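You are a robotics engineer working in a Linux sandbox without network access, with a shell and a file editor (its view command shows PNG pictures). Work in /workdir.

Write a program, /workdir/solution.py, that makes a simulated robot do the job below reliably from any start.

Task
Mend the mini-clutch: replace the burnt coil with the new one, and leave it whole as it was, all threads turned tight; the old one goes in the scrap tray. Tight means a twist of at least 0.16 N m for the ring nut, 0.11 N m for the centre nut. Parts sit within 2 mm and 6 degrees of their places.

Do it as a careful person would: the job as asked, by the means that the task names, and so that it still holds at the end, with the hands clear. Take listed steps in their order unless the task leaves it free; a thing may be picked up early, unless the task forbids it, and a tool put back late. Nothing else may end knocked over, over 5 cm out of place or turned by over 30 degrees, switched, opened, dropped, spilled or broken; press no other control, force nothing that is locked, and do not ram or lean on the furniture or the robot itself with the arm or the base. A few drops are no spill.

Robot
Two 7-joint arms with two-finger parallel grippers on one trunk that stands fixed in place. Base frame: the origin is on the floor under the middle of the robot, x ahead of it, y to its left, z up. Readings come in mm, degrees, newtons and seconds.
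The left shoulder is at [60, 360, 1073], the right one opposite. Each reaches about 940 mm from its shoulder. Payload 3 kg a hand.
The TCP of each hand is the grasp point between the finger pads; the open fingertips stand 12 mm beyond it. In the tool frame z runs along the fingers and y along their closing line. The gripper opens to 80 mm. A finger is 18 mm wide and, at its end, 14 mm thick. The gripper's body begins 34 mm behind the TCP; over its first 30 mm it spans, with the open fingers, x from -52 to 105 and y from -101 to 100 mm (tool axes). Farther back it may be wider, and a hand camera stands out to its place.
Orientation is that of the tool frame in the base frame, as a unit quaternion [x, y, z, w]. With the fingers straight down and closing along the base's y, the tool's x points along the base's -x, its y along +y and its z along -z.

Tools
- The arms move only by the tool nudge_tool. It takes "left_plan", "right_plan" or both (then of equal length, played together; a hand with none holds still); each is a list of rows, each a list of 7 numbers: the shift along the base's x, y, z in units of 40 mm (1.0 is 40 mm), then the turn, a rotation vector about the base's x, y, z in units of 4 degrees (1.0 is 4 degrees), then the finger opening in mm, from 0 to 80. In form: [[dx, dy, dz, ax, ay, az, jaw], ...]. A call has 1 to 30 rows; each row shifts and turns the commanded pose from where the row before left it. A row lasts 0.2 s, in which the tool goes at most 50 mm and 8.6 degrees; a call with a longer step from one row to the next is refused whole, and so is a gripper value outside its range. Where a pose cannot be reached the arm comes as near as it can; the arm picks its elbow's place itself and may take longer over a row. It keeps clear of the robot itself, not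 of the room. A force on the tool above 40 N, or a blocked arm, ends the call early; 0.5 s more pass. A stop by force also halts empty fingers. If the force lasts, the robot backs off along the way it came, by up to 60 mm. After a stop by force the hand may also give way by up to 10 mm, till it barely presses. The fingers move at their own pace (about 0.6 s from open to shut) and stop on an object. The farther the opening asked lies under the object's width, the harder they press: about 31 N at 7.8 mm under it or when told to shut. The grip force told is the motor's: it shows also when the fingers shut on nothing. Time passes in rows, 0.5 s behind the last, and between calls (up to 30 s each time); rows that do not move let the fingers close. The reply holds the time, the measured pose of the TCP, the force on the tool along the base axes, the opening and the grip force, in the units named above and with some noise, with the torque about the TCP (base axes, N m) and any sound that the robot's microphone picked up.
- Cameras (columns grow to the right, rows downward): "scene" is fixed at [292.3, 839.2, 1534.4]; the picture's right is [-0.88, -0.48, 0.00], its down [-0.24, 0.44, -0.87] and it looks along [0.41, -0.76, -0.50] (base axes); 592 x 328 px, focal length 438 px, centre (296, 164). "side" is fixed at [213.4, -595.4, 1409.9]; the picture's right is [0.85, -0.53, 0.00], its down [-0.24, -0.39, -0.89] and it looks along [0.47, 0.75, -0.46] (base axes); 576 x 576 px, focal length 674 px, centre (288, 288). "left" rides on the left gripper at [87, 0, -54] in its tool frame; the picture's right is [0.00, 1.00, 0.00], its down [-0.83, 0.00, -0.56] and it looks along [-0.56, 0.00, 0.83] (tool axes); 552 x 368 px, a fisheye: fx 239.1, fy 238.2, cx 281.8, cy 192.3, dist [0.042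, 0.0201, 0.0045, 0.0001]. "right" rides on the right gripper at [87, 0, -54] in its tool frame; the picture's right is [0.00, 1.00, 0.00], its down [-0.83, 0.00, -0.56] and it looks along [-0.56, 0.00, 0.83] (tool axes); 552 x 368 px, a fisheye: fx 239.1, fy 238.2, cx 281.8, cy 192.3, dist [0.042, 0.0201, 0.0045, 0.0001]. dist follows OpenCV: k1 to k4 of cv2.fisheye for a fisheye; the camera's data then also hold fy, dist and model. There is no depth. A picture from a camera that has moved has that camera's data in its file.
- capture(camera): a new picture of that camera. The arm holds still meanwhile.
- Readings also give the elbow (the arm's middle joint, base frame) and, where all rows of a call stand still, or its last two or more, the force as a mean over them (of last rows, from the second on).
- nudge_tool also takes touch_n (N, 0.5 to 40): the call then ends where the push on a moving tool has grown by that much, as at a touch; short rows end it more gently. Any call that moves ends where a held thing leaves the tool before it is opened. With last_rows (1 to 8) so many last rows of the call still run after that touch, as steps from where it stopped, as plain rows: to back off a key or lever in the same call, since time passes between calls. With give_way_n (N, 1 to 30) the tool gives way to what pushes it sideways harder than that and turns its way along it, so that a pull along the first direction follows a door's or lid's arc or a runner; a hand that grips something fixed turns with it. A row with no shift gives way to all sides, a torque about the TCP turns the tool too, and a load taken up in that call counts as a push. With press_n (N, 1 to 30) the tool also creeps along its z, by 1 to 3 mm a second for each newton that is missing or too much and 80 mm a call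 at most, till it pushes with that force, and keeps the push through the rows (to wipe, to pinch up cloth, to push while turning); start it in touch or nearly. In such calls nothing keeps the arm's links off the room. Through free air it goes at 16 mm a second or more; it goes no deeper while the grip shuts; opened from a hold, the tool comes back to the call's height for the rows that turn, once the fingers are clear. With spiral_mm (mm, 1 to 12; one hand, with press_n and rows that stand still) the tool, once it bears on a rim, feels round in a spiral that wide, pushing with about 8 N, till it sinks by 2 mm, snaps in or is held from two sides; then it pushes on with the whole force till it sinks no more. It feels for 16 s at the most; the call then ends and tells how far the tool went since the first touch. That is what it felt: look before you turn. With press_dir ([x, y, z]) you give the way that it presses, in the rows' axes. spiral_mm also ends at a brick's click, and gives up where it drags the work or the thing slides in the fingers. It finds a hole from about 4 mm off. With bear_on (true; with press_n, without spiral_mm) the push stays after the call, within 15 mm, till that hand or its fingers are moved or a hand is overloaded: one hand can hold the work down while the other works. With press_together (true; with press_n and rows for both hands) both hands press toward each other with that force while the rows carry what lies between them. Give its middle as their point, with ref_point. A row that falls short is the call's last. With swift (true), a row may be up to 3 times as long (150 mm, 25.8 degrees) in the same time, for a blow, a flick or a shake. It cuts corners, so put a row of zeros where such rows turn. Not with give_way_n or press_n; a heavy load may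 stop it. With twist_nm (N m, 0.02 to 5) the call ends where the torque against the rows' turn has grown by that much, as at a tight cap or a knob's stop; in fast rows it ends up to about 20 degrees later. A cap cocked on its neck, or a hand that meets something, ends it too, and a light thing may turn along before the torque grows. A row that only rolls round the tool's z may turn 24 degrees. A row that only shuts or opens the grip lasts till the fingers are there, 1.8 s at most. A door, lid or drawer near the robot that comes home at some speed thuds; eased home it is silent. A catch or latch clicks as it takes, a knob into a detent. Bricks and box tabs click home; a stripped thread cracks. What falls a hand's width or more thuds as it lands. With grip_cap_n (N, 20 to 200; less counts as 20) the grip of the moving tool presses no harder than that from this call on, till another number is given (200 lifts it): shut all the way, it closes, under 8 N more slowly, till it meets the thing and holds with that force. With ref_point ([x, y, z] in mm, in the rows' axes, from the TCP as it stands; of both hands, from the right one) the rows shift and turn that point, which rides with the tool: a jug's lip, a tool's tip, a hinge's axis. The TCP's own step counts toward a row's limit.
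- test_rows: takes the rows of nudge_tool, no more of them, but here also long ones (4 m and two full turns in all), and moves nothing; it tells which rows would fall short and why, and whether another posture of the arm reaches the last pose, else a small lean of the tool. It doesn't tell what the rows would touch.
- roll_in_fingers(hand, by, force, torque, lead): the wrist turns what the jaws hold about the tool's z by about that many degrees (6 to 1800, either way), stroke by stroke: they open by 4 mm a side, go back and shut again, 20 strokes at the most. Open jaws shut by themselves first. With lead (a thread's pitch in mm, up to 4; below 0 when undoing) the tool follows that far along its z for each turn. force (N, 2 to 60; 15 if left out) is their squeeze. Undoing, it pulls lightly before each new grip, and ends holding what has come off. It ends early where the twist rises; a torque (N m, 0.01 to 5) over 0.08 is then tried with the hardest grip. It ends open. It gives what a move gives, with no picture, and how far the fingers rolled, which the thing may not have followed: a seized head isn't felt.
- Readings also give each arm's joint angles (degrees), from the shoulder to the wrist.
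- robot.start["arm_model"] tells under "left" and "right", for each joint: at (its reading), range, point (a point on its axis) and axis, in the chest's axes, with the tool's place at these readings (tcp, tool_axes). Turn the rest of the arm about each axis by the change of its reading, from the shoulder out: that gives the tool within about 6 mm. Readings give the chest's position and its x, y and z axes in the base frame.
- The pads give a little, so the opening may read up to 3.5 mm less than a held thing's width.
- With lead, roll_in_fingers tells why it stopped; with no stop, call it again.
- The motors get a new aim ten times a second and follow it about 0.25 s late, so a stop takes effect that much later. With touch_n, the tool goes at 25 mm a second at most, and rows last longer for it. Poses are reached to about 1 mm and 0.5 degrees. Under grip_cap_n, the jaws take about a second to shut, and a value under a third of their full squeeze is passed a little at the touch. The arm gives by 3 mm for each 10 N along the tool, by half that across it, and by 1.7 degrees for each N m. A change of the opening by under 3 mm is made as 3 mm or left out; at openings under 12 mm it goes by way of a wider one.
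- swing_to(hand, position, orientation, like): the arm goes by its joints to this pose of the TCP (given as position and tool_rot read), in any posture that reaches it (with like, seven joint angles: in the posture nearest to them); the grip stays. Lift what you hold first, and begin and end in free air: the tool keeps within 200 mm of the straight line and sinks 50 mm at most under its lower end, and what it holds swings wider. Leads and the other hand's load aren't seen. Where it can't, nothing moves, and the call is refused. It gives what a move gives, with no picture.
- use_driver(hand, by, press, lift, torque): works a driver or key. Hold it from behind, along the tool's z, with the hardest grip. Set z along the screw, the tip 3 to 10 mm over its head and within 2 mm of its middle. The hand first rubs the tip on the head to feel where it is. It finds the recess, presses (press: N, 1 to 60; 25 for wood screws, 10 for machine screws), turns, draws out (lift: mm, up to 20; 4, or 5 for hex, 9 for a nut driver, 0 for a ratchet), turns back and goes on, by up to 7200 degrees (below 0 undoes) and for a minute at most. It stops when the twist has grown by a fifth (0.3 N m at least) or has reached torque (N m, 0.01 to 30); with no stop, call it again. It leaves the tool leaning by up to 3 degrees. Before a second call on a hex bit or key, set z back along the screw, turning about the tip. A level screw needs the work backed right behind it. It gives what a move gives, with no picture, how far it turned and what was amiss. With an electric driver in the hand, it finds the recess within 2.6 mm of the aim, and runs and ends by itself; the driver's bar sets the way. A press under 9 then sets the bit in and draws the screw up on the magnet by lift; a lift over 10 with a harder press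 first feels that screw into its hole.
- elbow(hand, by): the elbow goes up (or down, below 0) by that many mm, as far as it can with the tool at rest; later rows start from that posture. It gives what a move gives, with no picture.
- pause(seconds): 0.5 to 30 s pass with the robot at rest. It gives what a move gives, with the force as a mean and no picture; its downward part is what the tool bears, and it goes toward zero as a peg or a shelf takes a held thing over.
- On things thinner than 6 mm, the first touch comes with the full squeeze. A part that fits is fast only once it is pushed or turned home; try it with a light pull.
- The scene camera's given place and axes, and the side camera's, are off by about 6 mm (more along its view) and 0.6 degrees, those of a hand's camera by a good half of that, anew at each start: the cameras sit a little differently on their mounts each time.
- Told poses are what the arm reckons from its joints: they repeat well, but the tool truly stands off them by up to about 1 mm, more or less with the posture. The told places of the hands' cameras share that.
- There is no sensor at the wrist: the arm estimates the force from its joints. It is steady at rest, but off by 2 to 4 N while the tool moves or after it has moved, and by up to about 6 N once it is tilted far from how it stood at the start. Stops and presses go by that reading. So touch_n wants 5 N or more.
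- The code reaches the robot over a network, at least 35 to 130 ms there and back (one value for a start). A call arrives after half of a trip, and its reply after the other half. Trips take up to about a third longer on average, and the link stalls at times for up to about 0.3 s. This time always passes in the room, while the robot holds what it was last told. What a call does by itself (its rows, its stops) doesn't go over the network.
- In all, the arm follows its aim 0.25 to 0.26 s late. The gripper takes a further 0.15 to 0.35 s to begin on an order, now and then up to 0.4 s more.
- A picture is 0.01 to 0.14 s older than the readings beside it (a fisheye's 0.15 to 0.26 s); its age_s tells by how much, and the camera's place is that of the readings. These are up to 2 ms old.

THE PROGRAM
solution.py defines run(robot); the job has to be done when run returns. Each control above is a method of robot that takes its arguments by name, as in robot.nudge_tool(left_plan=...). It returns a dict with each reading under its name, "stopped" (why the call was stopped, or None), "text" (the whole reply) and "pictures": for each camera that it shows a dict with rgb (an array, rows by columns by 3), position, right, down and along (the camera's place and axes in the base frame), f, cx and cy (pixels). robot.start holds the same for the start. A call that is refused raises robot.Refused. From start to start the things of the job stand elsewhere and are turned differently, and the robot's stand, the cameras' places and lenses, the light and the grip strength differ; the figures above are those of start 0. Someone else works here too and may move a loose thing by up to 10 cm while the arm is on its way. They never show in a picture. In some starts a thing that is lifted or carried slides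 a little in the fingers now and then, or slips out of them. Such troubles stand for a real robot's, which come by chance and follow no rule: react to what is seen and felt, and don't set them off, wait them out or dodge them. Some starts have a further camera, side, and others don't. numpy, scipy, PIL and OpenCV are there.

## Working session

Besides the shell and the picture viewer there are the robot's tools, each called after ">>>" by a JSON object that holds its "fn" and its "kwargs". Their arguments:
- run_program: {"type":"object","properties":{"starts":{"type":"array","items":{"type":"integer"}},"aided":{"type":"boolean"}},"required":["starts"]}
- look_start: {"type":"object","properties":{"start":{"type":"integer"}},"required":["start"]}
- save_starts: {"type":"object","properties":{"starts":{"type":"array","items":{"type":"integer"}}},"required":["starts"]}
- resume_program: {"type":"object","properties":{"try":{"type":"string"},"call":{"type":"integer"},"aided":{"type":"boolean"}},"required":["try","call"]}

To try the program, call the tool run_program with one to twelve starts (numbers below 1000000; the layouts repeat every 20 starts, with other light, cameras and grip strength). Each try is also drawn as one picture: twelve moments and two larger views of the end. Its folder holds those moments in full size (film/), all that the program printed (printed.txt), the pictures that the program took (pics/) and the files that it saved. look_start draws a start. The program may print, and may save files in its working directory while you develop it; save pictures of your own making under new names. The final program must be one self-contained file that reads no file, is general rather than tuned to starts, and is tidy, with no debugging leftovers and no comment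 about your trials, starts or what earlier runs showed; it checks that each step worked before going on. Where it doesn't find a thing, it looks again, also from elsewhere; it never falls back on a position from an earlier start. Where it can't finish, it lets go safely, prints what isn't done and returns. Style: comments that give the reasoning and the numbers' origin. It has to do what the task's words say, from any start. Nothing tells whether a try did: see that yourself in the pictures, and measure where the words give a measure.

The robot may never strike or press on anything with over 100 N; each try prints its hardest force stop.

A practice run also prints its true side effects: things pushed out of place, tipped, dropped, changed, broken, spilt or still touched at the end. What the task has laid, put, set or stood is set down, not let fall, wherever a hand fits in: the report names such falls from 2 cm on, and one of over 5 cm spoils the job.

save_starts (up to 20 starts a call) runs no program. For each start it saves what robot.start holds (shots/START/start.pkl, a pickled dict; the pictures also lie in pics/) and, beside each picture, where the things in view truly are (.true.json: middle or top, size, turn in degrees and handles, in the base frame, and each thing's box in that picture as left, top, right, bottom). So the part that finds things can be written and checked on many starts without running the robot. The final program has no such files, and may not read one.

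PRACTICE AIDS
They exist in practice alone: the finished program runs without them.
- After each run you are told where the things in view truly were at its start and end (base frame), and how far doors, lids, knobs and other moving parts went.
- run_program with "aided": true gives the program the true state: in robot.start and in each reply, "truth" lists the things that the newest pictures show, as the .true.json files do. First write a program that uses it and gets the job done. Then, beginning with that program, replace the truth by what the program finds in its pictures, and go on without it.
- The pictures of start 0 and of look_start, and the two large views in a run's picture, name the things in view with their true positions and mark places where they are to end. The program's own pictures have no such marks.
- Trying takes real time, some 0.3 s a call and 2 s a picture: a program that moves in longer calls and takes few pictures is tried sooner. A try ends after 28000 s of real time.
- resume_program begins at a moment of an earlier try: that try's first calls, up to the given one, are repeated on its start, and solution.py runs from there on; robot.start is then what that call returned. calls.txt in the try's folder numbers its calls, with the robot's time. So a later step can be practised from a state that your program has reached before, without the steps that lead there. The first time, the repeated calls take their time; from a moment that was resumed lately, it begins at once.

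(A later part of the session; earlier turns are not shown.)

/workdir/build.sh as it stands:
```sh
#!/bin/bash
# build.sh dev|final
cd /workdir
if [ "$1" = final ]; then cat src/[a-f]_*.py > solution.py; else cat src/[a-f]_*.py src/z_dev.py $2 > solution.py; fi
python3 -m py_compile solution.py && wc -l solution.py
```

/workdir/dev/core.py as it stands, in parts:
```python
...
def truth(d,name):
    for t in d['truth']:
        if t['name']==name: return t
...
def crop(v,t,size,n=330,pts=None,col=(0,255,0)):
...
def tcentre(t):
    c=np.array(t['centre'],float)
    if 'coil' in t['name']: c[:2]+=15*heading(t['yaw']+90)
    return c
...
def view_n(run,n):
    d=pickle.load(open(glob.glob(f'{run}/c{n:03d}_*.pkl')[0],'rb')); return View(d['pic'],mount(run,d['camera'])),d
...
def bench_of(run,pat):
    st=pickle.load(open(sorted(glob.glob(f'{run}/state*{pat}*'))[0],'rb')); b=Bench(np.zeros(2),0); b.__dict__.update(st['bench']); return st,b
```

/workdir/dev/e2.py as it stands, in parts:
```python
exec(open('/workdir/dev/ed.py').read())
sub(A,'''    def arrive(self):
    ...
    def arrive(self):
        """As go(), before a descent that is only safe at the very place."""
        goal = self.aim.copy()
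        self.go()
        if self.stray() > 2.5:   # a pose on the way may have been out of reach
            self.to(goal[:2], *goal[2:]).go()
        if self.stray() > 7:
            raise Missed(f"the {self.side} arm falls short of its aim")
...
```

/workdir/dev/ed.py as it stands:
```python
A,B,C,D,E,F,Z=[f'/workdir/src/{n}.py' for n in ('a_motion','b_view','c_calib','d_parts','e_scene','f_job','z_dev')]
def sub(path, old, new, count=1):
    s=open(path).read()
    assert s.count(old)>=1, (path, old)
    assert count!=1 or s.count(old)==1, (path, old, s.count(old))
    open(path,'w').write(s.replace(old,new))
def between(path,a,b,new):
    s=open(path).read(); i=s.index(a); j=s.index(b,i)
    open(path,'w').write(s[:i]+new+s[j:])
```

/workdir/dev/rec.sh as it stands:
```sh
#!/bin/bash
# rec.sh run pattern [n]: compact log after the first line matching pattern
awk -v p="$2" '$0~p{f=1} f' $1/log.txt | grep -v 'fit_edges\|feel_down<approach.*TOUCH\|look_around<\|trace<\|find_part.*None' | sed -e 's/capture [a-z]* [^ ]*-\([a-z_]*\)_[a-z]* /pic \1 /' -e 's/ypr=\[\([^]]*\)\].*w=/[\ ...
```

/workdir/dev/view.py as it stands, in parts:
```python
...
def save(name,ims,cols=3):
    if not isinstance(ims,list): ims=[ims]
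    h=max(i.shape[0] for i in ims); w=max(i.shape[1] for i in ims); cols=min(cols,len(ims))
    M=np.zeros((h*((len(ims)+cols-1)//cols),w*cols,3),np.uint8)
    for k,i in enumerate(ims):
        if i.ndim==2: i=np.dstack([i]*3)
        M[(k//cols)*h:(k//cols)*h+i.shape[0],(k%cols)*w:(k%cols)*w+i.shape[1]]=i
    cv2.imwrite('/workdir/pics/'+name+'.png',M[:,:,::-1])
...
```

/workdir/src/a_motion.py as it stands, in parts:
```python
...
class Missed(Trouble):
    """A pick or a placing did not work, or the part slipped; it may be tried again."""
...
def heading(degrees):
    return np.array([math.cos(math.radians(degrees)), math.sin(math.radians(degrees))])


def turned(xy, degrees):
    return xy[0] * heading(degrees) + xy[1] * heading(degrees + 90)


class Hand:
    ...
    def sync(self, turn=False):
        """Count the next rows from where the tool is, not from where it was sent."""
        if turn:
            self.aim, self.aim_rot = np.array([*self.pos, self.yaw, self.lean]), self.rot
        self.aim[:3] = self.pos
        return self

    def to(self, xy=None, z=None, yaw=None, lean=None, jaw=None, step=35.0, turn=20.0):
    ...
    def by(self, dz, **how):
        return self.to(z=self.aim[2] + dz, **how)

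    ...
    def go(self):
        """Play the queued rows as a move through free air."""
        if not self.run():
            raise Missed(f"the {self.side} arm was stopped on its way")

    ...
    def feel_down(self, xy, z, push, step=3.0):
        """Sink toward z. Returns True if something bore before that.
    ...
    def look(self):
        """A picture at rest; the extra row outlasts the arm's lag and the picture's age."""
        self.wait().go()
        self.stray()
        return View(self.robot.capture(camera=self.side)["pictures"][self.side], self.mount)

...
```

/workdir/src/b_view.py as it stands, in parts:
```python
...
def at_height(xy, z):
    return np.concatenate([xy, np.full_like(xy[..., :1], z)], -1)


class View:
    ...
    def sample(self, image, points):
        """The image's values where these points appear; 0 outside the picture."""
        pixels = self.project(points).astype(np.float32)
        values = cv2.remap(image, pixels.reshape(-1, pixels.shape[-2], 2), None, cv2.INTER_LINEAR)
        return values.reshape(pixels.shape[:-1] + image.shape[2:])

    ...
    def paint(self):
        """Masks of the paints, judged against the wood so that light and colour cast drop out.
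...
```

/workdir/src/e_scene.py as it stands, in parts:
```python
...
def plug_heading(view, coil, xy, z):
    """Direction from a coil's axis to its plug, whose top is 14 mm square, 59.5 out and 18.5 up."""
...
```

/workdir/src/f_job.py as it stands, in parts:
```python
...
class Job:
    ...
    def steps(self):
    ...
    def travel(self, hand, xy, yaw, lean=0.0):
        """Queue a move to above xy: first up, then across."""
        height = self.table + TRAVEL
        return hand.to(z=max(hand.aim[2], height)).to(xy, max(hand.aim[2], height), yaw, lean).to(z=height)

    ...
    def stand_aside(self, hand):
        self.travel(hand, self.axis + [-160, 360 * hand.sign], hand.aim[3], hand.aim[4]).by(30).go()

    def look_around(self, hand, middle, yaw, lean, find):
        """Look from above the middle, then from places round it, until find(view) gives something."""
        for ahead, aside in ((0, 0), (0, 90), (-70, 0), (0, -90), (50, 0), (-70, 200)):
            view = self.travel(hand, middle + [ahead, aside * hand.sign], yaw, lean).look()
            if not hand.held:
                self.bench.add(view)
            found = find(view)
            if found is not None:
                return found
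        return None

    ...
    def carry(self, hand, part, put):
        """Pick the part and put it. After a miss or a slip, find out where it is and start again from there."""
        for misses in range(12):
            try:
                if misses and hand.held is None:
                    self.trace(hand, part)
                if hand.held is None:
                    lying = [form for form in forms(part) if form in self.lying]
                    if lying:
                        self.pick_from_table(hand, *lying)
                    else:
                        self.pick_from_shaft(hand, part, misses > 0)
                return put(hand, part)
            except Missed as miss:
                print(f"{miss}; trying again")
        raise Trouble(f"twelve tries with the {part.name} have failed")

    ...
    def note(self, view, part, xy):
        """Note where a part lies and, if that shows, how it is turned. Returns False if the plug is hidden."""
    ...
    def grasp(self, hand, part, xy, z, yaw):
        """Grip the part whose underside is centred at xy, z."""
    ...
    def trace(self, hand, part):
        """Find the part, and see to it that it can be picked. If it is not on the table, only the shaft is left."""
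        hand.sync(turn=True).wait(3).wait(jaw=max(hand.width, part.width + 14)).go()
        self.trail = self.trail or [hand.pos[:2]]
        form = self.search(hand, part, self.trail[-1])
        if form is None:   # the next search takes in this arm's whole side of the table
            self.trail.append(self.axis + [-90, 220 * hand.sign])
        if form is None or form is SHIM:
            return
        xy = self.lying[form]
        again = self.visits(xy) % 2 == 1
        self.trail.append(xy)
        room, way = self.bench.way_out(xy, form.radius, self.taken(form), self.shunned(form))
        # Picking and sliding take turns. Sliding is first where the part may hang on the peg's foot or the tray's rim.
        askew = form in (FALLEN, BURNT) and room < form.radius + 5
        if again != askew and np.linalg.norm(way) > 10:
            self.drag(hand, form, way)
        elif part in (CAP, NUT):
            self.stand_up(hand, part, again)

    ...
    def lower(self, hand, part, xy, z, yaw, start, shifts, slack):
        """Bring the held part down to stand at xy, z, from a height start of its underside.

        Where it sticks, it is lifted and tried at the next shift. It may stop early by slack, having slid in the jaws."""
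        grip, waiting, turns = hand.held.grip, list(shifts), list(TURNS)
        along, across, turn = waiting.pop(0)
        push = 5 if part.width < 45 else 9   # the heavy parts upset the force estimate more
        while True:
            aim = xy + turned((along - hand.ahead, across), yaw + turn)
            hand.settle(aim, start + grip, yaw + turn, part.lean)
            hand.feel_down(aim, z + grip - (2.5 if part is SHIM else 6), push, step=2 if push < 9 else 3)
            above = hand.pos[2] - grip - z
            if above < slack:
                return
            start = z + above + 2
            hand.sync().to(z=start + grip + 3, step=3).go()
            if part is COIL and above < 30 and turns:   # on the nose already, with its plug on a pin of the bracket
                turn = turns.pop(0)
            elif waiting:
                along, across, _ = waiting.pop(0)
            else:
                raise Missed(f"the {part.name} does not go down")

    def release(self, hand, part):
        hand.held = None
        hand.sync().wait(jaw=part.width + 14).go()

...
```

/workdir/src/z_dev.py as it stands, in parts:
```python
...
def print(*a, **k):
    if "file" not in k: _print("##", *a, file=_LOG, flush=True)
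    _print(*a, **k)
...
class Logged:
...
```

```bash
cd /workdir; cat > /tmp/e3.py <<'EOF'
exec(open('/workdir/dev/ed.py').read())
sub(F,'''    def look_around(self, hand, middle, yaw, lean, find):
''','''    def unwind(self, hand):
        """Where the upper arm passes the vertical, the shoulder may wind round, which costs reach. Swing it back."""
        joints = hand.reply[hand.side + "_joint angles"]
        if abs(joints[0]) > 75:   # unwound, it needs 45 degrees at most for this table
            self.stand_aside(hand)
            hand.by(60).go()      # the swing may sink by 50 mm
            with contextlib.suppress(self.robot.Refused):
                hand.note(self.robot.swing_to(hand=hand.side, position=hand.pos.tolist(),
                                              orientation=hand.rot.as_quat().tolist(), like=[0, 0, 0, *joints[3:]]))
            hand.sync(turn=True)

    def look_around(self, hand, middle, yaw, lean, find):
''')
sub(F,'''                    self.trace(hand, part)
                if hand.held is None:
''','''                    self.trace(hand, part)
                self.unwind(hand)
                if hand.held is None:
''')
sub(F,'''        self.trail = self.trail or [hand.pos[:2]]
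''','''        self.trail = self.trail or [hand.pos[:2]]
        self.unwind(hand)
''')
between(F,'''            if part is COIL and above < 30 and turns:''','''    def release(''','''            on_pin = part is COIL and above < 30   # on the nose already, with its plug on a pin of the bracket
            if not (turns if on_pin else waiting):
                raise Missed(f"the {part.name} does not go down")
            if on_pin:
                turn = turns.pop(0)
            else:
                along, across, _ = waiting.pop(0)

''')
EOF
python3 /tmp/e3.py
cat > dev/exp_plug.py <<'EOF'

# experiment: pictures of the new coil on the shaft, turned by various angles
def run(robot):
    job = Job(Logged(robot))
    for name, step in job.steps():
        step()
        if name == "fit the new coil": break
    hand = job.right; yaw = job.turn + 210
    def views():
        for out, up in ((6.5, 235), (55, 235), (95, 235), (95, 200)):
            hand.to(z=max(hand.aim[2], job.table + up)).to(hand.axis + [-out, -25 * (out > 10)], yaw=yaw).to(z=job.table + up).look()
    views()
    last = 0
    for turn in (11, -24):
        job.travel(hand, hand.axis + COIL.ahead * heading(yaw + last), yaw + last, COIL.lean).arrive()
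        z = job.table + COIL.seat + (8 if last else 0)
        job.grasp(hand, COIL, hand.axis, z, yaw + last)
        hand.by(16, step=5).to(hand.axis + COIL.ahead * heading(yaw + turn), yaw=yaw + turn).go()
        hand.feel_down(hand.aim[:2], job.table + COIL.seat + COIL.grip - 3, 9)
        job.release(hand, COIL); last = turn
        views()
EOF
./build.sh dev dev/exp_plug.py
```

```text
1386 solution.py
```

>>> {"fn": "run_program", "kwargs": {"starts": [0,3,12,17,18,21,24,33,42,46,55,60], "aided": true}}

```text
start 0: the program ran to its end; ended at 696 s after 378 calls; force stops 0; side effects: none; picture: runs/049_start0/film.png
truly, at the start (base frame, mm): new coil middle [782.0, -76.0, 852.0], turned -108.0 degrees; six-rib pulley middle [720.0, 140.0, 992.0], turned -90.0 degrees; clutch plate middle [720.0, 140.0, 1013.0], turned -90.0 degrees; dust cap middle [720.0, 140.0, 1036.0], turned -90.0 degrees; burnt coil middle [705.0, 140.0, 982.0], turned -90.0 degrees; scrap top [615.0, -90.0, 844.0], turned -90.0 degrees
truly, at the end (base frame, mm): new coil middle [707.0, 146.0, 982.0], turned -112.0 degrees; six-rib pulley middle [733.0, 338.0, 856.0], turned -123.0 degrees; gap shim middle [595.0, 205.0, 857.0], turned -82.0 degrees; clutch plate middle [678.0, 449.0, 853.0], turned -90.0 degrees; ring nut middle [633.0, 303.0, 845.0], turned 157.0 degrees; centre nut middle [538.0, 409.0, 845.0], turned 109.0 degrees; dust cap middle [600.0, 454.0, 849.0], turned -101.0 degrees; burnt coil middle [619.0, -90.0, 856.0], turned -100.0 degrees; scrap top [615.0, -90.0, 844.0], turned -90.0 degrees; scrap tray middle [615.0, -90.0, 855.0], turned -90.0 degrees; leaflet middle [929.0, 282.0, 973.0], turned -99.0 degrees
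truly, parts that move: spare ring pliers grip turns from 0 (shut) to 9 (open) degrees: -0 at the start, -0 to -0 on the way, -0 at the end
the ring nut slipped out of the fingers; trying again
the pulley slipped out of the fingers; trying again

start 3: the program ran to its end; ended at 623 s after 337 calls; force stops 0; side effects: none; picture: runs/049_start3/film.png
truly, at the start (base frame, mm): new coil middle [767.0, -63.0, 852.0], turned -81.0 degrees; six-rib pulley middle [720.0, 90.0, 992.0], turned -90.0 degrees; clutch plate middle [720.0, 90.0, 1013.0], turned -90.0 degrees; dust cap middle [720.0, 90.0, 1036.0], turned -90.0 degrees; burnt coil middle [705.0, 90.0, 982.0], turned -90.0 degrees; scrap top [615.0, -140.0, 844.0], turned -90.0 degrees; scrap tray middle [615.0, -140.0, 855.0], turned -90.0 degrees
truly, at the end (base frame, mm): new coil middle [707.0, 96.0, 982.0], turned -115.0 degrees; six-rib pulley middle [731.0, 287.0, 856.0], turned -90.0 degrees; gap shim middle [595.0, 155.0, 857.0], turned -90.0 degrees; clutch plate middle [676.0, 397.0, 853.0], turned -90.0 degrees; ring nut middle [630.0, 256.0, 845.0], turned 127.0 degrees; centre nut middle [581.0, 321.0, 845.0], turned 120.0 degrees; dust cap middle [586.0, 392.0, 849.0], turned -90.0 degrees; burnt coil middle [619.0, -141.0, 856.0], turned -100.0 degrees; scrap top [615.0, -140.0, 844.0], turned -90.0 degrees; scrap tray middle [615.0, -140.0, 855.0], turned -90.0 degrees; leaflet middle [986.0, 71.0, 973.0], turned -79.0 degrees
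truly, parts that move: spare ring pliers grip turns from 0 (shut) to 9 (open) degrees: -0 at the start, -0 to -0 on the way, -0 at the end

start 12: the program ran to its end; ended at 625 s after 332 calls; force stops 0; side effects: none; picture: runs/049_start12/film.png
truly, at the start (base frame, mm): new coil middle [764.0, -109.0, 852.0], turned -103.0 degrees; six-rib pulley middle [720.0, 90.0, 992.0], turned -90.0 degrees; clutch plate middle [720.0, 90.0, 1013.0], turned -90.0 degrees; dust cap middle [720.0, 90.0, 1036.0], turned -90.0 degrees; burnt coil middle [705.0, 90.0, 982.0], turned -90.0 degrees; scrap top [615.0, -140.0, 844.0], turned -90.0 degrees
truly, at the end (base frame, mm): new coil middle [707.0, 96.0, 982.0], turned -117.0 degrees; six-rib pulley middle [734.0, 288.0, 856.0], turned -90.0 degrees; gap shim middle [596.0, 155.0, 857.0], turned -92.0 degrees; clutch plate middle [680.0, 398.0, 853.0], turned -90.0 degrees; ring nut middle [634.0, 254.0, 845.0], turned 127.0 degrees; centre nut middle [580.0, 319.0, 845.0], turned 120.0 degrees; dust cap middle [585.0, 387.0, 849.0], turned -90.0 degrees; burnt coil middle [619.0, -141.0, 856.0], turned -100.0 degrees; scrap top [615.0, -140.0, 844.0], turned -90.0 degrees; scrap tray middle [615.0, -140.0, 855.0], turned -90.0 degrees; leaflet middle [981.0, 20.0, 973.0], turned -82.0 degrees
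truly, parts that move: spare ring pliers grip turns from 0 (shut) to 9 (open) degrees: -0 at the start, -0 to -0 on the way, -0 at the end

start 17: the program ran to its end; ended at 625 s after 344 calls; force stops 0; side effects: none; picture: runs/049_start17/film.png
truly, at the start (base frame, mm): new coil middle [766.0, -151.0, 852.0], turned -91.0 degrees; six-rib pulley middle [720.0, 90.0, 992.0], turned -90.0 degrees; clutch plate middle [720.0, 90.0, 1013.0], turned -90.0 degrees; dust cap middle [720.0, 90.0, 1036.0], turned -90.0 degrees; burnt coil middle [705.0, 90.0, 982.0], turned -90.0 degrees; scrap top [615.0, -140.0, 844.0], turned -90.0 degrees
truly, at the end (base frame, mm): new coil middle [707.0, 96.0, 982.0], turned -112.0 degrees; six-rib pulley middle [732.0, 288.0, 856.0], turned -90.0 degrees; gap shim middle [595.0, 154.0, 857.0], turned -89.0 degrees; clutch plate middle [677.0, 397.0, 853.0], turned -90.0 degrees; ring nut middle [632.0, 256.0, 845.0], turned 128.0 degrees; centre nut middle [582.0, 323.0, 845.0], turned 120.0 degrees; dust cap middle [587.0, 393.0, 849.0], turned -90.0 degrees; burnt coil middle [619.0, -141.0, 856.0], turned -100.0 degrees; scrap top [615.0, -140.0, 844.0], turned -90.0 degrees; scrap tray middle [615.0, -140.0, 855.0], turned -90.0 degrees; leaflet middle [940.0, 135.0, 973.0], turned -77.0 degrees
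truly, parts that move: spare ring pliers grip turns from 0 (shut) to 9 (open) degrees: -0 at the start, -0 to -0 on the way, -0 at the end

start 18: the program ran to its end; ended at 650 s after 349 calls; force stops 0; side effects: none; picture: runs/049_start18/film.png
truly, at the start (base frame, mm): new coil middle [783.0, 33.0, 852.0], turned -84.0 degrees; six-rib pulley middle [720.0, 190.0, 992.0], turned -90.0 degrees; clutch plate middle [720.0, 190.0, 1013.0], turned -90.0 degrees; dust cap middle [720.0, 190.0, 1036.0], turned -90.0 degrees; burnt coil middle [705.0, 190.0, 982.0], turned -90.0 degrees; scrap top [615.0, -40.0, 844.0], turned -90.0 degrees
truly, at the end (base frame, mm): new coil middle [707.0, 196.0, 982.0], turned -116.0 degrees; six-rib pulley middle [731.0, 389.0, 856.0], turned -90.0 degrees; gap shim middle [596.0, 255.0, 857.0], turned -91.0 degrees; clutch plate middle [676.0, 499.0, 853.0], turned -90.0 degrees; ring nut middle [632.0, 355.0, 845.0], turned 126.0 degrees; centre nut middle [581.0, 419.0, 845.0], turned 120.0 degrees; dust cap middle [586.0, 489.0, 849.0], turned -90.0 degrees; burnt coil middle [619.0, -42.0, 856.0], turned -100.0 degrees; scrap top [615.0, -40.0, 844.0], turned -90.0 degrees; scrap tray middle [615.0, -40.0, 855.0], turned -90.0 degrees; leaflet middle [1000.0, 115.0, 973.0], turned -86.0 degrees
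truly, parts that move: spare ring pliers grip turns from 0 (shut) to 9 (open) degrees: -0 at the start, -0 to -0 on the way, -0 at the end

start 21: the program ran to its end; ended at 683 s after 377 calls; force stops 0; side effects: none; picture: runs/049_start21/film.png
truly, at the start (base frame, mm): new coil middle [791.0, -103.0, 852.0], turned -96.0 degrees; six-rib pulley middle [720.0, 90.0, 992.0], turned -90.0 degrees; clutch plate middle [720.0, 90.0, 1013.0], turned -90.0 degrees; dust cap middle [720.0, 90.0, 1036.0], turned -90.0 degrees; burnt coil middle [705.0, 90.0, 982.0], turned -90.0 degrees; scrap top [615.0, -140.0, 844.0], turned -90.0 degrees
truly, at the end (base frame, mm): new coil middle [706.0, 96.0, 982.0], turned -112.0 degrees; six-rib pulley middle [733.0, 287.0, 856.0], turned -90.0 degrees; gap shim middle [594.0, 155.0, 857.0], turned -92.0 degrees; clutch plate middle [678.0, 397.0, 853.0], turned -90.0 degrees; ring nut middle [633.0, 258.0, 845.0], turned 125.0 degrees; centre nut middle [579.0, 322.0, 845.0], turned 120.0 degrees; dust cap middle [584.0, 396.0, 849.0], turned -88.0 degrees; burnt coil middle [620.0, -141.0, 856.0], turned -100.0 degrees; scrap top [615.0, -140.0, 844.0], turned -90.0 degrees; scrap tray middle [615.0, -140.0, 855.0], turned -90.0 degrees; leaflet middle [929.0, 194.0, 973.0], turned -81.0 degrees
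truly, parts that move: spare ring pliers grip turns from 0 (shut) to 9 (open) degrees: -0 at the start, -0 to -0 on the way, -0 at the end
the dust cap is not where it was put; trying again

start 24: the program ran to its end; ended at 650 s after 337 calls; force stops 0; side effects: none; picture: runs/049_start24/film.png
truly, at the start (base frame, mm): new coil middle [770.0, -92.0, 852.0], turned -101.0 degrees; six-rib pulley middle [720.0, 90.0, 992.0], turned -90.0 degrees; clutch plate middle [720.0, 90.0, 1013.0], turned -90.0 degrees; dust cap middle [720.0, 90.0, 1036.0], turned -90.0 degrees; burnt coil middle [705.0, 90.0, 982.0], turned -90.0 degrees; scrap top [615.0, -140.0, 844.0], turned -90.0 degrees
truly, at the end (base frame, mm): new coil middle [707.0, 97.0, 982.0], turned -115.0 degrees; six-rib pulley middle [733.0, 290.0, 856.0], turned -90.0 degrees; gap shim middle [595.0, 155.0, 857.0], turned -88.0 degrees; clutch plate middle [678.0, 399.0, 853.0], turned -90.0 degrees; ring nut middle [633.0, 254.0, 845.0], turned 127.0 degrees; centre nut middle [579.0, 320.0, 845.0], turned 120.0 degrees; dust cap middle [583.0, 390.0, 849.0], turned -90.0 degrees; burnt coil middle [619.0, -141.0, 856.0], turned -100.0 degrees; scrap top [615.0, -140.0, 844.0], turned -90.0 degrees; scrap tray middle [615.0, -140.0, 855.0], turned -90.0 degrees; leaflet middle [991.0, 35.0, 973.0], turned -80.0 degrees
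truly, parts that move: spare ring pliers grip turns from 0 (shut) to 9 (open) degrees: -0 at the start, -0 to -0 on the way, -0 at the end

start 33: the program ran to its end; ended at 639 s after 335 calls; force stops 0; side effects: none; picture: runs/049_start33/film.png
truly, at the start (base frame, mm): new coil middle [765.0, -143.0, 852.0], turned -87.0 degrees; six-rib pulley middle [720.0, 90.0, 992.0], turned -90.0 degrees; clutch plate middle [720.0, 90.0, 1013.0], turned -90.0 degrees; dust cap middle [720.0, 90.0, 1036.0], turned -90.0 degrees; burnt coil middle [705.0, 90.0, 982.0], turned -90.0 degrees; scrap top [615.0, -140.0, 844.0], turned -90.0 degrees
truly, at the end (base frame, mm): new coil middle [706.0, 96.0, 982.0], turned -113.0 degrees; six-rib pulley middle [732.0, 289.0, 856.0], turned -90.0 degrees; gap shim middle [595.0, 155.0, 857.0], turned -84.0 degrees; clutch plate middle [678.0, 399.0, 853.0], turned -90.0 degrees; ring nut middle [633.0, 254.0, 845.0], turned 127.0 degrees; centre nut middle [578.0, 319.0, 845.0], turned 120.0 degrees; dust cap middle [583.0, 389.0, 849.0], turned -90.0 degrees; burnt coil middle [619.0, -141.0, 856.0], turned -99.0 degrees; scrap top [615.0, -140.0, 844.0], turned -90.0 degrees; scrap tray middle [615.0, -140.0, 855.0], turned -90.0 degrees; leaflet middle [967.0, 148.0, 973.0], turned -100.0 degrees
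truly, parts that move: spare ring pliers grip turns from 0 (shut) to 9 (open) degrees: -0 at the start, -0 to -0 on the way, -0 at the end

start 42: the program ran to its end; ended at 868 s after 466 calls; force stops 0; side effects: none; picture: runs/049_start42/film.png
truly, at the start (base frame, mm): new coil middle [783.0, -143.0, 852.0], turned -87.0 degrees; six-rib pulley middle [720.0, 90.0, 992.0], turned -90.0 degrees; clutch plate middle [720.0, 90.0, 1013.0], turned -90.0 degrees; dust cap middle [720.0, 90.0, 1036.0], turned -90.0 degrees; burnt coil middle [705.0, 90.0, 982.0], turned -90.0 degrees; scrap top [615.0, -140.0, 844.0], turned -90.0 degrees
truly, at the end (base frame, mm): new coil middle [707.0, 96.0, 982.0], turned -114.0 degrees; six-rib pulley middle [733.0, 288.0, 856.0], turned -90.0 degrees; gap shim middle [595.0, 155.0, 857.0], turned -95.0 degrees; clutch plate middle [679.0, 398.0, 853.0], turned -90.0 degrees; ring nut middle [634.0, 253.0, 845.0], turned 126.0 degrees; centre nut middle [579.0, 318.0, 845.0], turned 120.0 degrees; dust cap middle [584.0, 388.0, 849.0], turned -89.0 degrees; burnt coil middle [619.0, -140.0, 856.0], turned -100.0 degrees; scrap top [615.0, -140.0, 844.0], turned -90.0 degrees; scrap tray middle [615.0, -140.0, 855.0], turned -90.0 degrees; leaflet middle [961.0, 188.0, 973.0], turned -90.0 degrees
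truly, parts that move: spare ring pliers grip turns from 0 (shut) to 9 (open) degrees: -0 at the start, -0 to -0 on the way, -0 at the end
the new coil stands -1.6 mm off its seat; trying again
the new coil stands -1.6 mm off its seat; trying again
the new coil stands -1.6 mm off its seat; trying again

start 46: the program ran to its end; ended at 683 s after 372 calls; force stops 0; side effects: none; picture: runs/049_start46/film.png
truly, at the start (base frame, mm): new coil middle [758.0, -65.0, 852.0], turned -91.0 degrees; six-rib pulley middle [720.0, 90.0, 992.0], turned -90.0 degrees; clutch plate middle [720.0, 90.0, 1013.0], turned -90.0 degrees; dust cap middle [720.0, 90.0, 1036.0], turned -90.0 degrees; burnt coil middle [705.0, 90.0, 982.0], turned -90.0 degrees; scrap top [615.0, -140.0, 844.0], turned -90.0 degrees; scrap tray middle [615.0, -140.0, 855.0], turned -90.0 degrees
truly, at the end (base frame, mm): new coil middle [706.0, 96.0, 982.0], turned -114.0 degrees; six-rib pulley middle [732.0, 289.0, 856.0], turned -90.0 degrees; gap shim middle [595.0, 155.0, 857.0], turned -71.0 degrees; clutch plate middle [676.0, 399.0, 853.0], turned -90.0 degrees; ring nut middle [631.0, 254.0, 845.0], turned 127.0 degrees; centre nut middle [581.0, 318.0, 845.0], turned 120.0 degrees; dust cap middle [586.0, 389.0, 849.0], turned -90.0 degrees; burnt coil middle [620.0, -143.0, 856.0], turned -100.0 degrees; scrap top [615.0, -140.0, 844.0], turned -90.0 degrees; scrap tray middle [615.0, -140.0, 855.0], turned -90.0 degrees; leaflet middle [1000.0, 20.0, 973.0], turned -97.0 degrees
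truly, parts that move: spare ring pliers grip turns from 0 (shut) to 9 (open) degrees: -0 at the start, -0 to -0 on the way, -0 at the end
the jaws read 11.3 mm on the gap shim; trying again

start 55: the program ran to its end; ended at 683 s after 376 calls; force stops 0; side effects: none; picture: runs/049_start55/film.png
truly, at the start (base frame, mm): new coil middle [784.0, -188.0, 852.0], turned -112.0 degrees; six-rib pulley middle [720.0, 40.0, 992.0], turned -90.0 degrees; clutch plate middle [720.0, 40.0, 1013.0], turned -90.0 degrees; dust cap middle [720.0, 40.0, 1036.0], turned -90.0 degrees; burnt coil middle [705.0, 40.0, 982.0], turned -90.0 degrees; scrap top [615.0, -190.0, 844.0], turned -90.0 degrees; leaflet middle [927.0, 149.0, 973.0], turned -92.0 degrees; scrap tray middle [615.0, -190.0, 855.0], turned -90.0 degrees
truly, at the end (base frame, mm): new coil middle [706.0, 46.0, 982.0], turned -113.0 degrees; six-rib pulley middle [734.0, 238.0, 856.0], turned -90.0 degrees; gap shim middle [596.0, 105.0, 857.0], turned -90.0 degrees; clutch plate middle [680.0, 348.0, 853.0], turned -95.0 degrees; ring nut middle [635.0, 203.0, 845.0], turned 129.0 degrees; centre nut middle [579.0, 268.0, 845.0], turned 120.0 degrees; dust cap middle [584.0, 338.0, 849.0], turned -90.0 degrees; burnt coil middle [617.0, -191.0, 856.0], turned -100.0 degrees; scrap top [615.0, -190.0, 844.0], turned -90.0 degrees; scrap tray middle [615.0, -190.0, 855.0], turned -90.0 degrees; leaflet middle [927.0, 149.0, 973.0], turned -92.0 degrees
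truly, parts that move: spare ring pliers grip turns from 0 (shut) to 9 (open) degrees: -0 at the start, -0 to -0 on the way, -0 at the end
the ring nut slipped out of the fingers; trying again

start 60: the program ran to its end; ended at 634 s after 338 calls; force stops 0; side effects: none; picture: runs/049_start60/film.png
truly, at the start (base frame, mm): new coil middle [782.0, -76.0, 852.0], turned -108.0 degrees; six-rib pulley middle [720.0, 140.0, 992.0], turned -90.0 degrees; clutch plate middle [720.0, 140.0, 1013.0], turned -90.0 degrees; dust cap middle [720.0, 140.0, 1036.0], turned -90.0 degrees; burnt coil middle [705.0, 140.0, 982.0], turned -90.0 degrees; scrap top [615.0, -90.0, 844.0], turned -90.0 degrees; scrap tray middle [615.0, -90.0, 855.0], turned -90.0 degrees
truly, at the end (base frame, mm): new coil middle [707.0, 146.0, 982.0], turned -113.0 degrees; six-rib pulley middle [734.0, 339.0, 856.0], turned -90.0 degrees; gap shim middle [595.0, 205.0, 857.0], turned -89.0 degrees; clutch plate middle [679.0, 449.0, 853.0], turned -90.0 degrees; ring nut middle [633.0, 305.0, 845.0], turned 126.0 degrees; centre nut middle [579.0, 369.0, 845.0], turned 120.0 degrees; dust cap middle [584.0, 439.0, 849.0], turned -90.0 degrees; burnt coil middle [619.0, -92.0, 856.0], turned -100.0 degrees; scrap top [615.0, -90.0, 844.0], turned -90.0 degrees; scrap tray middle [615.0, -90.0, 855.0], turned -90.0 degrees; leaflet middle [929.0, 282.0, 973.0], turned -99.0 degrees
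truly, parts that move: spare ring pliers grip turns from 0 (shut) to 9 (open) degrees: -0 at the start, -0 to -0 on the way, -0 at the end
```

```bash
cd /workdir; cat > /tmp/v.py <<'EOF'
exec(open('/workdir/dev/core.py').read())
from PIL import Image
rows=[]
for run in sorted(glob.glob('/workdir/runs/049_*')):
    fs=sorted(glob.glob(run+'/c*views*.pkl'))
    ims=[]
    for f in [fs[k] for k in (0,1,2,3,5,9)]:
        v,d=view_n(run,int(os.path.basename(f)[1:4]))
        t=truth(d,'new coil'); c=tcentre(t)
        ims.append(crop(v,(c[0]-48,c[1],980),75,150))
    rows.append(np.hstack(ims))
Image.fromarray(np.hstack([np.vstack(rows[:6]),np.vstack(rows[6:])])).save('/workdir/pics/a49.png')
EOF
python3 /tmp/v.py; grep -h '>> top_of' runs/04[3-9]_*/log.txt | python3 -c "
import sys,collections,numpy as np
d=collections.defaultdict(list)
for l in sys.stdin:
    w=l.split(); d[' '.join(w[2:-1])].append(float(w[-1]))
for k,v in d.items(): print(k,len(v),np.round(np.percentile(v,[0,2,10,50,90,98,100]),1))
"
```

```text
clutch plate 75 [-1.2 -1.  -0.5 -0.2  0.3  0.5  0.6]
gap shim 81 [-2.1 -2.  -1.9 -0.5 -0.3 -0.1  5.4]
new coil 47 [-1.6 -1.6 -1.5  0.   0.4  7.   7.2]
pulley 26 [-1.4 -1.1 -0.8 -0.6 -0.4 -0.1  0. ]
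ring nut 28 [-0.3 -0.2 -0.1  0.   1.7  9.   9.1]
dust cap 24 [-0.6 -0.6 -0.5 -0.3  0.   0.4  0.6]
burnt coil 5 [-4.7 -4.7 -4.7 -3.9 -0.2 -0.2 -0.2]
```

View /workdir/pics/a49.png

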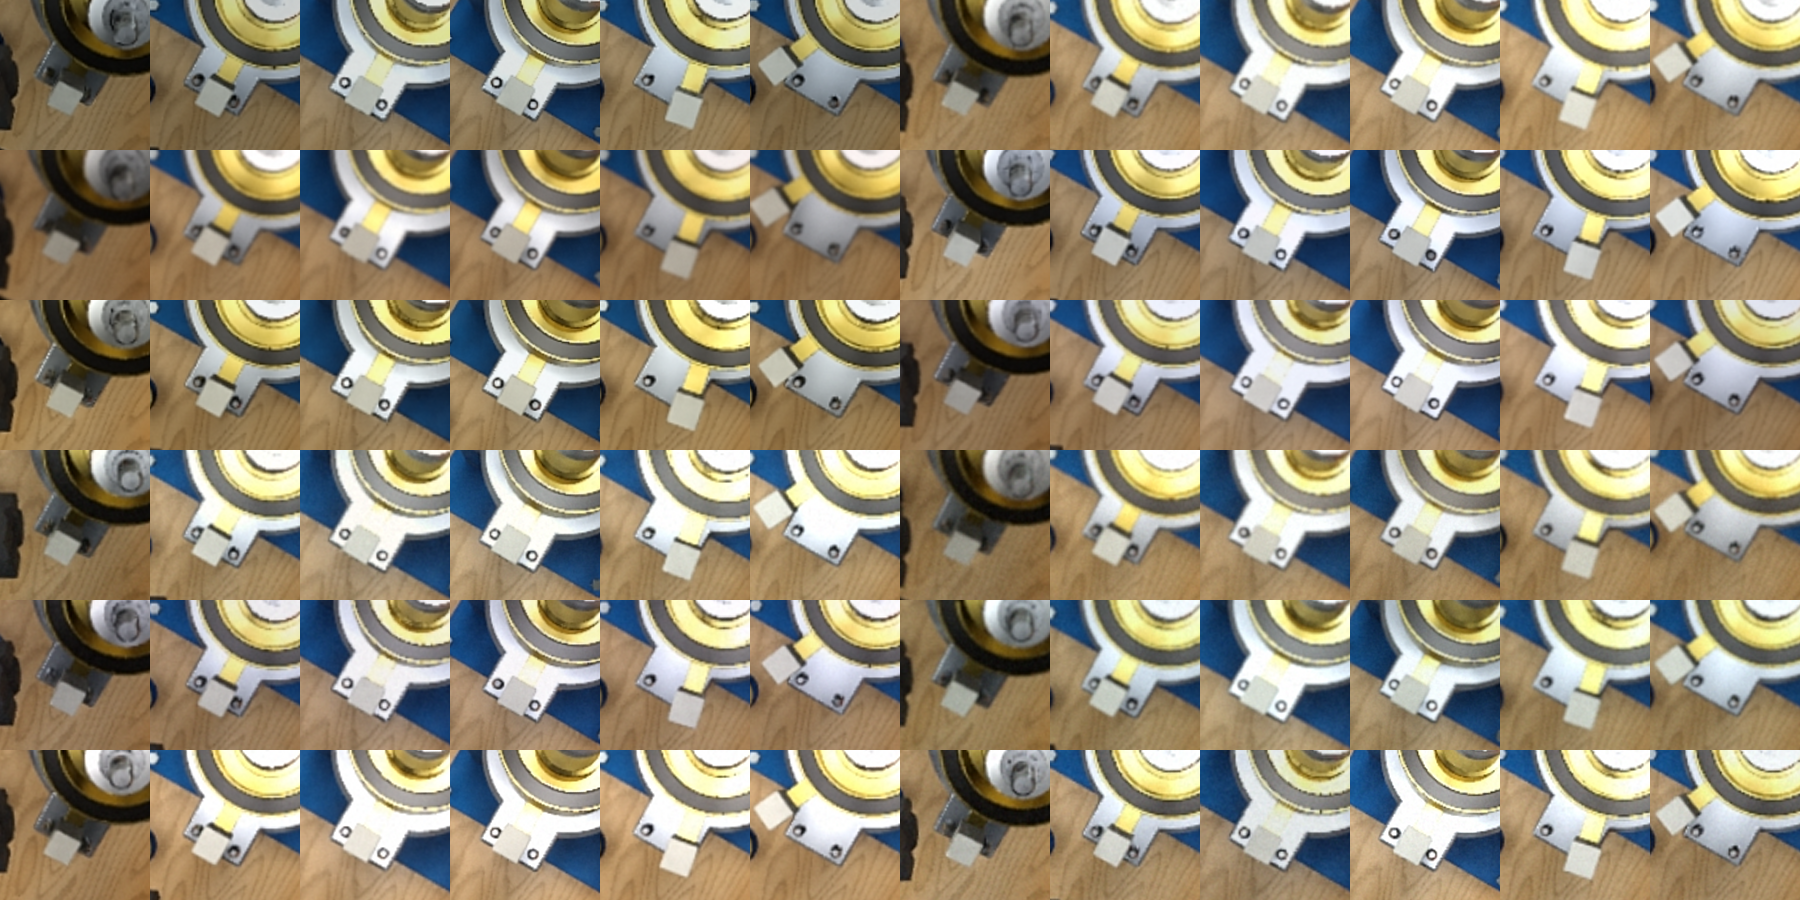

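```bash
cd /workdir; cat > /tmp/t.py <<'EOF'
exec(open('/workdir/dev/core.py').read())
for run in sorted(glob.glob('/workdir/runs/049_*')):
    fs=sorted(glob.glob(run+'/c*views*.pkl')); st,b=bench_of(run,'newcoil'); out=[]
    for k in (0,4,8):
        v,d=view_n(run,int(os.path.basename(fs[k])[1:4])); t=truth(d,'new coil')
        xy=st['hands'][1][1]; z=st['table']+COIL.seat+(7 if k==4 else 0)
        def share(image, angles, sideways):
            points = [[xy + turned((out, side), angle) for out in (55, 58, 61, 64) for side in sideways] for angle in angles]
            return v.sample(image, at_height(np.array(points), z + 18.5)).mean(1)
        fit = share(v.paint['white'], range(360), (-5, 0, 5)) - share(v.paint['white'], range(360), (-17, 17))
        a=fit.argmax(); far=np.abs((np.arange(360)-a+180)%360-180)>20
        p=plug_heading(v,COIL,xy,z)
        out.append(f"true {t['yaw']+90:4.0f} got {np.nan if p is None else p-180-st['turn']:6.1f} fit {fit.max():.2f} 2nd {fit[far].max():.2f}@{np.where(far,fit,-1).argmax():3d}")
    print(run[-7:],' | '.join(out))
EOF
python3 /tmp/t.py; grep  '>> top_of gap shim' runs/04[3-9]_*/log.txt | awk '$NF<-0.8{printf "%s %s; ", $1, $NF}' | sed 's/runs.//g;s/.log.txt://g'; echo; grep  '>> top_of \(new coil\|pulley\|clutch\)' runs/04[3-9]_*/log.txt | awk '$NF<-0.9{printf "%s %s %s; ", $1,$4, $NF}' | sed 's/runs.//g;s/.log.txt://g'
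```

```text
_start0 true    1 got    0.6 fit 1.00 2nd 0.88@ 79 | true   12 got   11.8 fit 1.00 2nd 0.73@ 80 | true  -22 got  -22.6 fit 1.00 2nd 0.90@ 79
start12 true   -1 got   -1.2 fit 1.00 2nd 0.90@ 24 | true    9 got    9.4 fit 1.00 2nd 0.72@ 23 | true  -27 got  -27.8 fit 1.00 2nd 0.92@ 79
start17 true    1 got    0.2 fit 0.98 2nd 0.87@ 80 | true   12 got   12.2 fit 1.00 2nd 0.75@ 79 | true  -22 got  -22.2 fit 1.00 2nd 0.82@ 79
start18 true   -1 got   -1.0 fit 1.00 2nd 0.88@ 84 | true   10 got    9.6 fit 1.00 2nd 0.83@ 79 | true  -26 got  -26.0 fit 1.00 2nd 0.91@ 25
start21 true    1 got    0.6 fit 0.98 2nd 0.86@ 81 | true   12 got   11.8 fit 1.00 2nd 0.90@ 22 | true  -22 got  -22.4 fit 1.00 2nd 0.89@ 81
start24 true    0 got   -0.6 fit 0.99 2nd 0.82@ 80 | true   10 got   10.0 fit 1.00 2nd 0.67@ 80 | true  -25 got  -26.0 fit 1.00 2nd 0.80@ 79
_start3 true   -1 got   -1.4 fit 1.00 2nd 0.89@ 80 | true   10 got    9.8 fit 1.00 2nd 0.62@ 78 | true  -25 got  -25.4 fit 1.00 2nd 0.93@ 79
start33 true    0 got    0.2 fit 0.99 2nd 0.85@ 81 | true   12 got   11.8 fit 1.00 2nd 0.86@ 77 | true  -23 got  -23.4 fit 1.00 2nd 0.87@ 79
start42 true    0 got   -1.0 fit 0.99 2nd 0.88@ 23 | true   11 got   10.4 fit 1.00 2nd 0.99@ 24 | true  -24 got  -24.2 fit 1.00 2nd 0.92@ 78
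start46 true    0 got    0.2 fit 0.99 2nd 0.92@ 78 | true   11 got   11.2 fit 1.00 2nd 0.66@ 77 | true  -24 got  -24.0 fit 1.00 2nd 0.84@ 78
start55 true   -1 got   -0.6 fit 1.00 2nd 0.87@ 22 | true   11 got   11.6 fit 1.00 2nd 0.93@ 23 | true  -23 got  -22.8 fit 1.00 2nd 0.98@ 21
start60 true    1 got    0.2 fit 0.96 2nd 0.89@ 81 | true   12 got   11.4 fit 1.00 2nd 0.92@ 78 | true  -23 got  -23.4 fit 1.00 2nd 0.89@ 79
043_start55 -0.9; 046_start33 -2.1; 046_start33 -1.9; 046_start33 -1.9; 046_start33 -1.9; 046_start33 -2.1; 046_start33 -1.9; 046_start33 -1.9; 046_start33 -1.9; 046_start33 -2.0; 046_start33 -1.9; 046_start33 -1.7; 046_start42 -1.0; 
046_start21 new -1.27; 046_start33 clutch -1.23; 046_start42 new -1.27; 046_start42 pulley -1.4; 046_start53 clutch -1.1; 049_start21 new -1.07; 049_start42 new -1.57; 049_start42 new -1.57; 049_start42 new -1.57; 049_start42 new -1.37; 049_start42 new -1.57; 049_start42 new -1.47; 049_start42 new -1.47; 
```

```bash
cd /workdir; dev/rec.sh runs/049_start46 'CARRY gap shim' 42 | cut -c1-130; echo; dev/rec.sh runs/049_start21 'CARRY dust cap' 42 | grep -v settle | cut -c1-150
```

```text
 >> CARRY gap shim
153 arrive<pick_from_shaft gapshim l jaw=72 p=[719.5, 91.2, 1102.5] [ 0.1 -0.3 0.5] w=71.8 
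154 arrive<top_of gapshim l jaw=14 p=[719.4, 91.1, 1102.4] [ 0.1 -0.3 0.3] w=14.4 
155 feel_down<top_of gapshim l jaw=14 {'touch_n': 6} p=[719.9, 90.9, 1042.5] [ 0.1 -0.3 0.3] w=14.4 
156 top_of<pick_from_shaft gapshim l jaw=14 {'touch_n': 6} p=[719.8, 90.9, 1040.2] [ 0.1 -0.3 0.5] w=14.4 TOUCH 
157 press<top_of gapshim l jaw=14 {'press_n': 8} p=[719.6, 91.2, 1040.2] [ 0.1 -0.5 0.3] w=14.4 
158 press<top_of gapshim l jaw=14 p=[719.6, 91.3, 1054.2] [ 0.1 -0. 0.1] w=14.4 
 >> top_of gap shim 5.4
159 settle<grasp gapshim l jaw=48 p=[720.8, 90.8, 1048.4] [ 0.1 -0.2 -0.5] w=48.4 
160 settle<grasp gapshim l jaw=48 p=[720.7, 90.9, 1046.7] [ 0.1 -0.2 -0.5] w=48.4 
161 settle<grasp gapshim l jaw=48 p=[719.7, 90.9, 1044.9] [ 0.1 -0.2 -0.5] w=48.4 
162 settle<grasp gapshim l jaw=48 p=[720.1, 91.2, 1046.1] [ 0.1 -0.2 -0.5] w=48.4 
163 settle<grasp gapshim l jaw=48 p=[720.2, 89.8, 1045.1] [ 0.1 -0.2 -0.5] w=48.4 
164 feel_down<grasp gapshim l jaw=48 {'touch_n': 7} p=[720.1, 91.1, 1035.6] [ 0.1 -0.2 -0.5] w=48.4 
165 shut<clasp gapshim l jaw=0 {'grip_cap_n': 20} p=[720.8, 90.8, 1036.8] [-0.3 0.3 -0.3] w=11.3 
166 clasp<grasp gapshim l jaw=48 p=[720.8, 90.8, 1036.8] [-0.3 0.3 -0.3] w=48.4 
## the jaws read 11.3 mm on the gap shim; trying again
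169 pic look_around [('gap shim', [720.0, 90.0, 1021.0], -73.0, 0)]
 >> find_part gap shim [840.1 57.8]
171 pic look_around [('gap shim', [720.0, 90.0, 1021.0], -73.0, 0)]
173 pic look_around [('gap shim', [720.0, 90.0, 1021.0], -73.0, 0)]
 >> find_part gap shim [927.05 57.8 ]
175 pic look_around [('gap shim', [720.0, 90.0, 1021.0], -73.0, 0)]
 >> find_part gap shim [872.8 221.8]
177 pic look_around [('gap shim', [720.0, 90.0, 1021.0], -73.0, 0)]
179 pic look_around [('gap shim', [720.0, 90.0, 1021.0], -73.0, 0)]
 >> search gap shim None
180 arrive<pick_from_shaft gapshim l jaw=48 p=[719.8, 90.9, 1101.8] [ 0.2 -0.1 0.2] w=48.4 
181 arrive<top_of gapshim l jaw=14 p=[719.8, 90.9, 1101.6] [ 0.2 -0.2 0.2] w=14.4 
182 feel_down<top_of gapshim l jaw=14 {'touch_n': 6} p=[720.5, 91.3, 1042.1] [ 0.2 -0.2 0.1] w=14.4 
183 top_of<pick_from_shaft gapshim l jaw=14 {'touch_n': 6} p=[720.7, 91.0, 1034.6] [ 0.3 -0.1 0.2] w=14.4 TOUCH 
184 press<top_of gapshim l jaw=14 {'press_n': 8} p=[720.7, 91.0, 1034.5] [ 0.3 -0.3 -0. ] w=14.4 
185 press<top_of gapshim l jaw=14 p=[720.5, 91.1, 1047.2] [ 0.3 -0.2 0.2] w=14.4 
 >> top_of gap shim -0.3
186 settle<grasp gapshim l jaw=48 p=[720.9, 91.0, 1043.5] [-0.2 -0.2 0.2] w=48.4 
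187 settle<grasp gapshim l jaw=48 p=[719.6, 90.9, 1041.5] [-0.2 -0.2 0.2] w=48.4 
188 settle<grasp gapshim l jaw=48 p=[719.8, 89.5, 1039.5] [-0.2 -0.2 0.2] w=48.4 
189 settle<grasp gapshim l jaw=48 p=[720.9, 91.5, 1039.6] [-0.2 -0.2 0.2] w=48.4 
190 settle<grasp gapshim l jaw=48 p=[719.9, 91.1, 1040.7] [-0.2 -0.2 0.2] w=48.4 
191 feel_down<grasp gapshim l jaw=48 {'touch_n': 7} p=[720.6, 90.3, 1030.0] [-0.2 -0.2 0.2] w=48.4 
192 shut<clasp gapshim l jaw=0 {'grip_cap_n': 20} p=[720.2, 90.9, 1031.3] [-0.3 -0.1 0.1] w=33.7 
 >> grasp gap shim ahead 0.1 w 33.7

 >> CARRY dust cap
65 arrive<pick_from_shaft dustcap l jaw=35 p=[720.1, 89.8, 1103.1] [0.3 0.2 0.1] w=34.9 
71 feel_down<grasp dustcap l jaw=38 {'touch_n': 7} p=[720.0, 89.9, 1042.7] [0.3 0.2 0.1] w=37.8 
72 shut<clasp dustcap l jaw=0 {'grip_cap_n': 200} p=[720.0, 90.0, 1043.0] [0.3 0.1 0.1] w=24.0 
 >> grasp dust cap ahead 0.1 w 24.0
73 pick_from_shaft<dustcap l jaw=0 p=[720.5, 89.7, 1063.8] [0.3 0.1 0.1] w=24.0 ['heard: pop']
74 pick_from_shaft<dustcap l jaw=0 p=[720.5, 89.7, 1068.0] [0.3 0.2 0.1] w=24.0 
75 arrive<set_down dustcap l jaw=0 p=[582.9, 391.4, 905.9] [0.3 0.1 0.1] w=24.0 
78 feel_down<lower dustcap l jaw=0 {'touch_n': 5} p=[583.2, 391.9, 855.8] [0.3 0.1 0.1] w=24.0 TOUCH 
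79 feel_down<lower dustcap l jaw=0 {'touch_n': 5} p=[583.4, 392.0, 855.8] [0.3 0.2 0.1] w=24.0 TOUCH 
 >> lower dust cap above 0.4
80 release<set_down dustcap l jaw=38 p=[583.4, 392.0, 855.8] [0.3 0.1 0.1] w=38.1 
81 set_down<park dustcap l jaw=38 p=[583.6, 392.2, 900.9] [0.3 0.2 0.1] w=38.1 
82 look_closely<park dustcap l jaw=38 p=[583.5, 392.4, 901.1] [-0.2 -0.3 -0.2] w=38.1 
83 pic look_closely [('dust cap', [583.0, 386.0, 849.0], -90.0, 0)]
 >> find_part dust cap [582.35 385.9 ]
## the dust cap is not where it was put; trying again
86 pic look_around [('dust cap', [583.0, 386.0, 849.0], -90.0, 0)]
 >> find_part dust cap [582.55 385.45]
88 pic look_around [('dust cap', [583.0, 386.0, 849.0], -90.0, 0)]
 >> find_part dust cap [583.05 385.45]
 >> search dust cap [583.05 385.45]
89 approach<stand_up dustcap l jaw=38 p=[652.9, 384.9, 1102.2] [-0.1 15.2 -0. ] w=38.1 
90 feel_down<approach dustcap l jaw=38 {'touch_n': 8} p=[653.2, 385.3, 955.8] [-0.1 15.1 -0. ] w=38.1 
91 feel_down<approach dustcap l jaw=38 {'touch_n': 8} p=[653.3, 385.0, 931.3] [-0.1 15.2 -0. ] w=38.1 
 >> approach dust cap yaw 0
92 feel_down<stand_up dustcap l jaw=38 {'touch_n': 8} p=[653.1, 384.9, 890.9] [-0.1 15.1 -0. ] w=38.1 
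93 stand_up<trace dustcap l jaw=38 p=[652.9, 385.0, 890.2] [-0.1 15.1 -0. ] w=38.1 
94 pic stand_up [('dust cap', [583.0, 386.0, 849.0], -90.0, 0)]
 >> posture [582.8 385.7] [] False
95 approach<pick_from_table dustcap l jaw=38 p=[582.5, 386.0, 1102.9] [0. 0.3 0.2] w=38.1 
96 feel_down<approach dustcap l jaw=38 {'touch_n': 8} p=[583.4, 386.0, 955.9] [0. 0.3 0.2] w=38.1 
97 feel_down<approach dustcap l jaw=38 {'touch_n': 8} p=[583.0, 386.3, 896.8] [0.1 0.3 0.2] w=38.1 
 >> approach dust cap yaw 0
98 look_closely<pick_from_table dustcap l jaw=38 p=[582.5, 385.7, 901.1] [0. 0.3 0.2] w=38.1 
```

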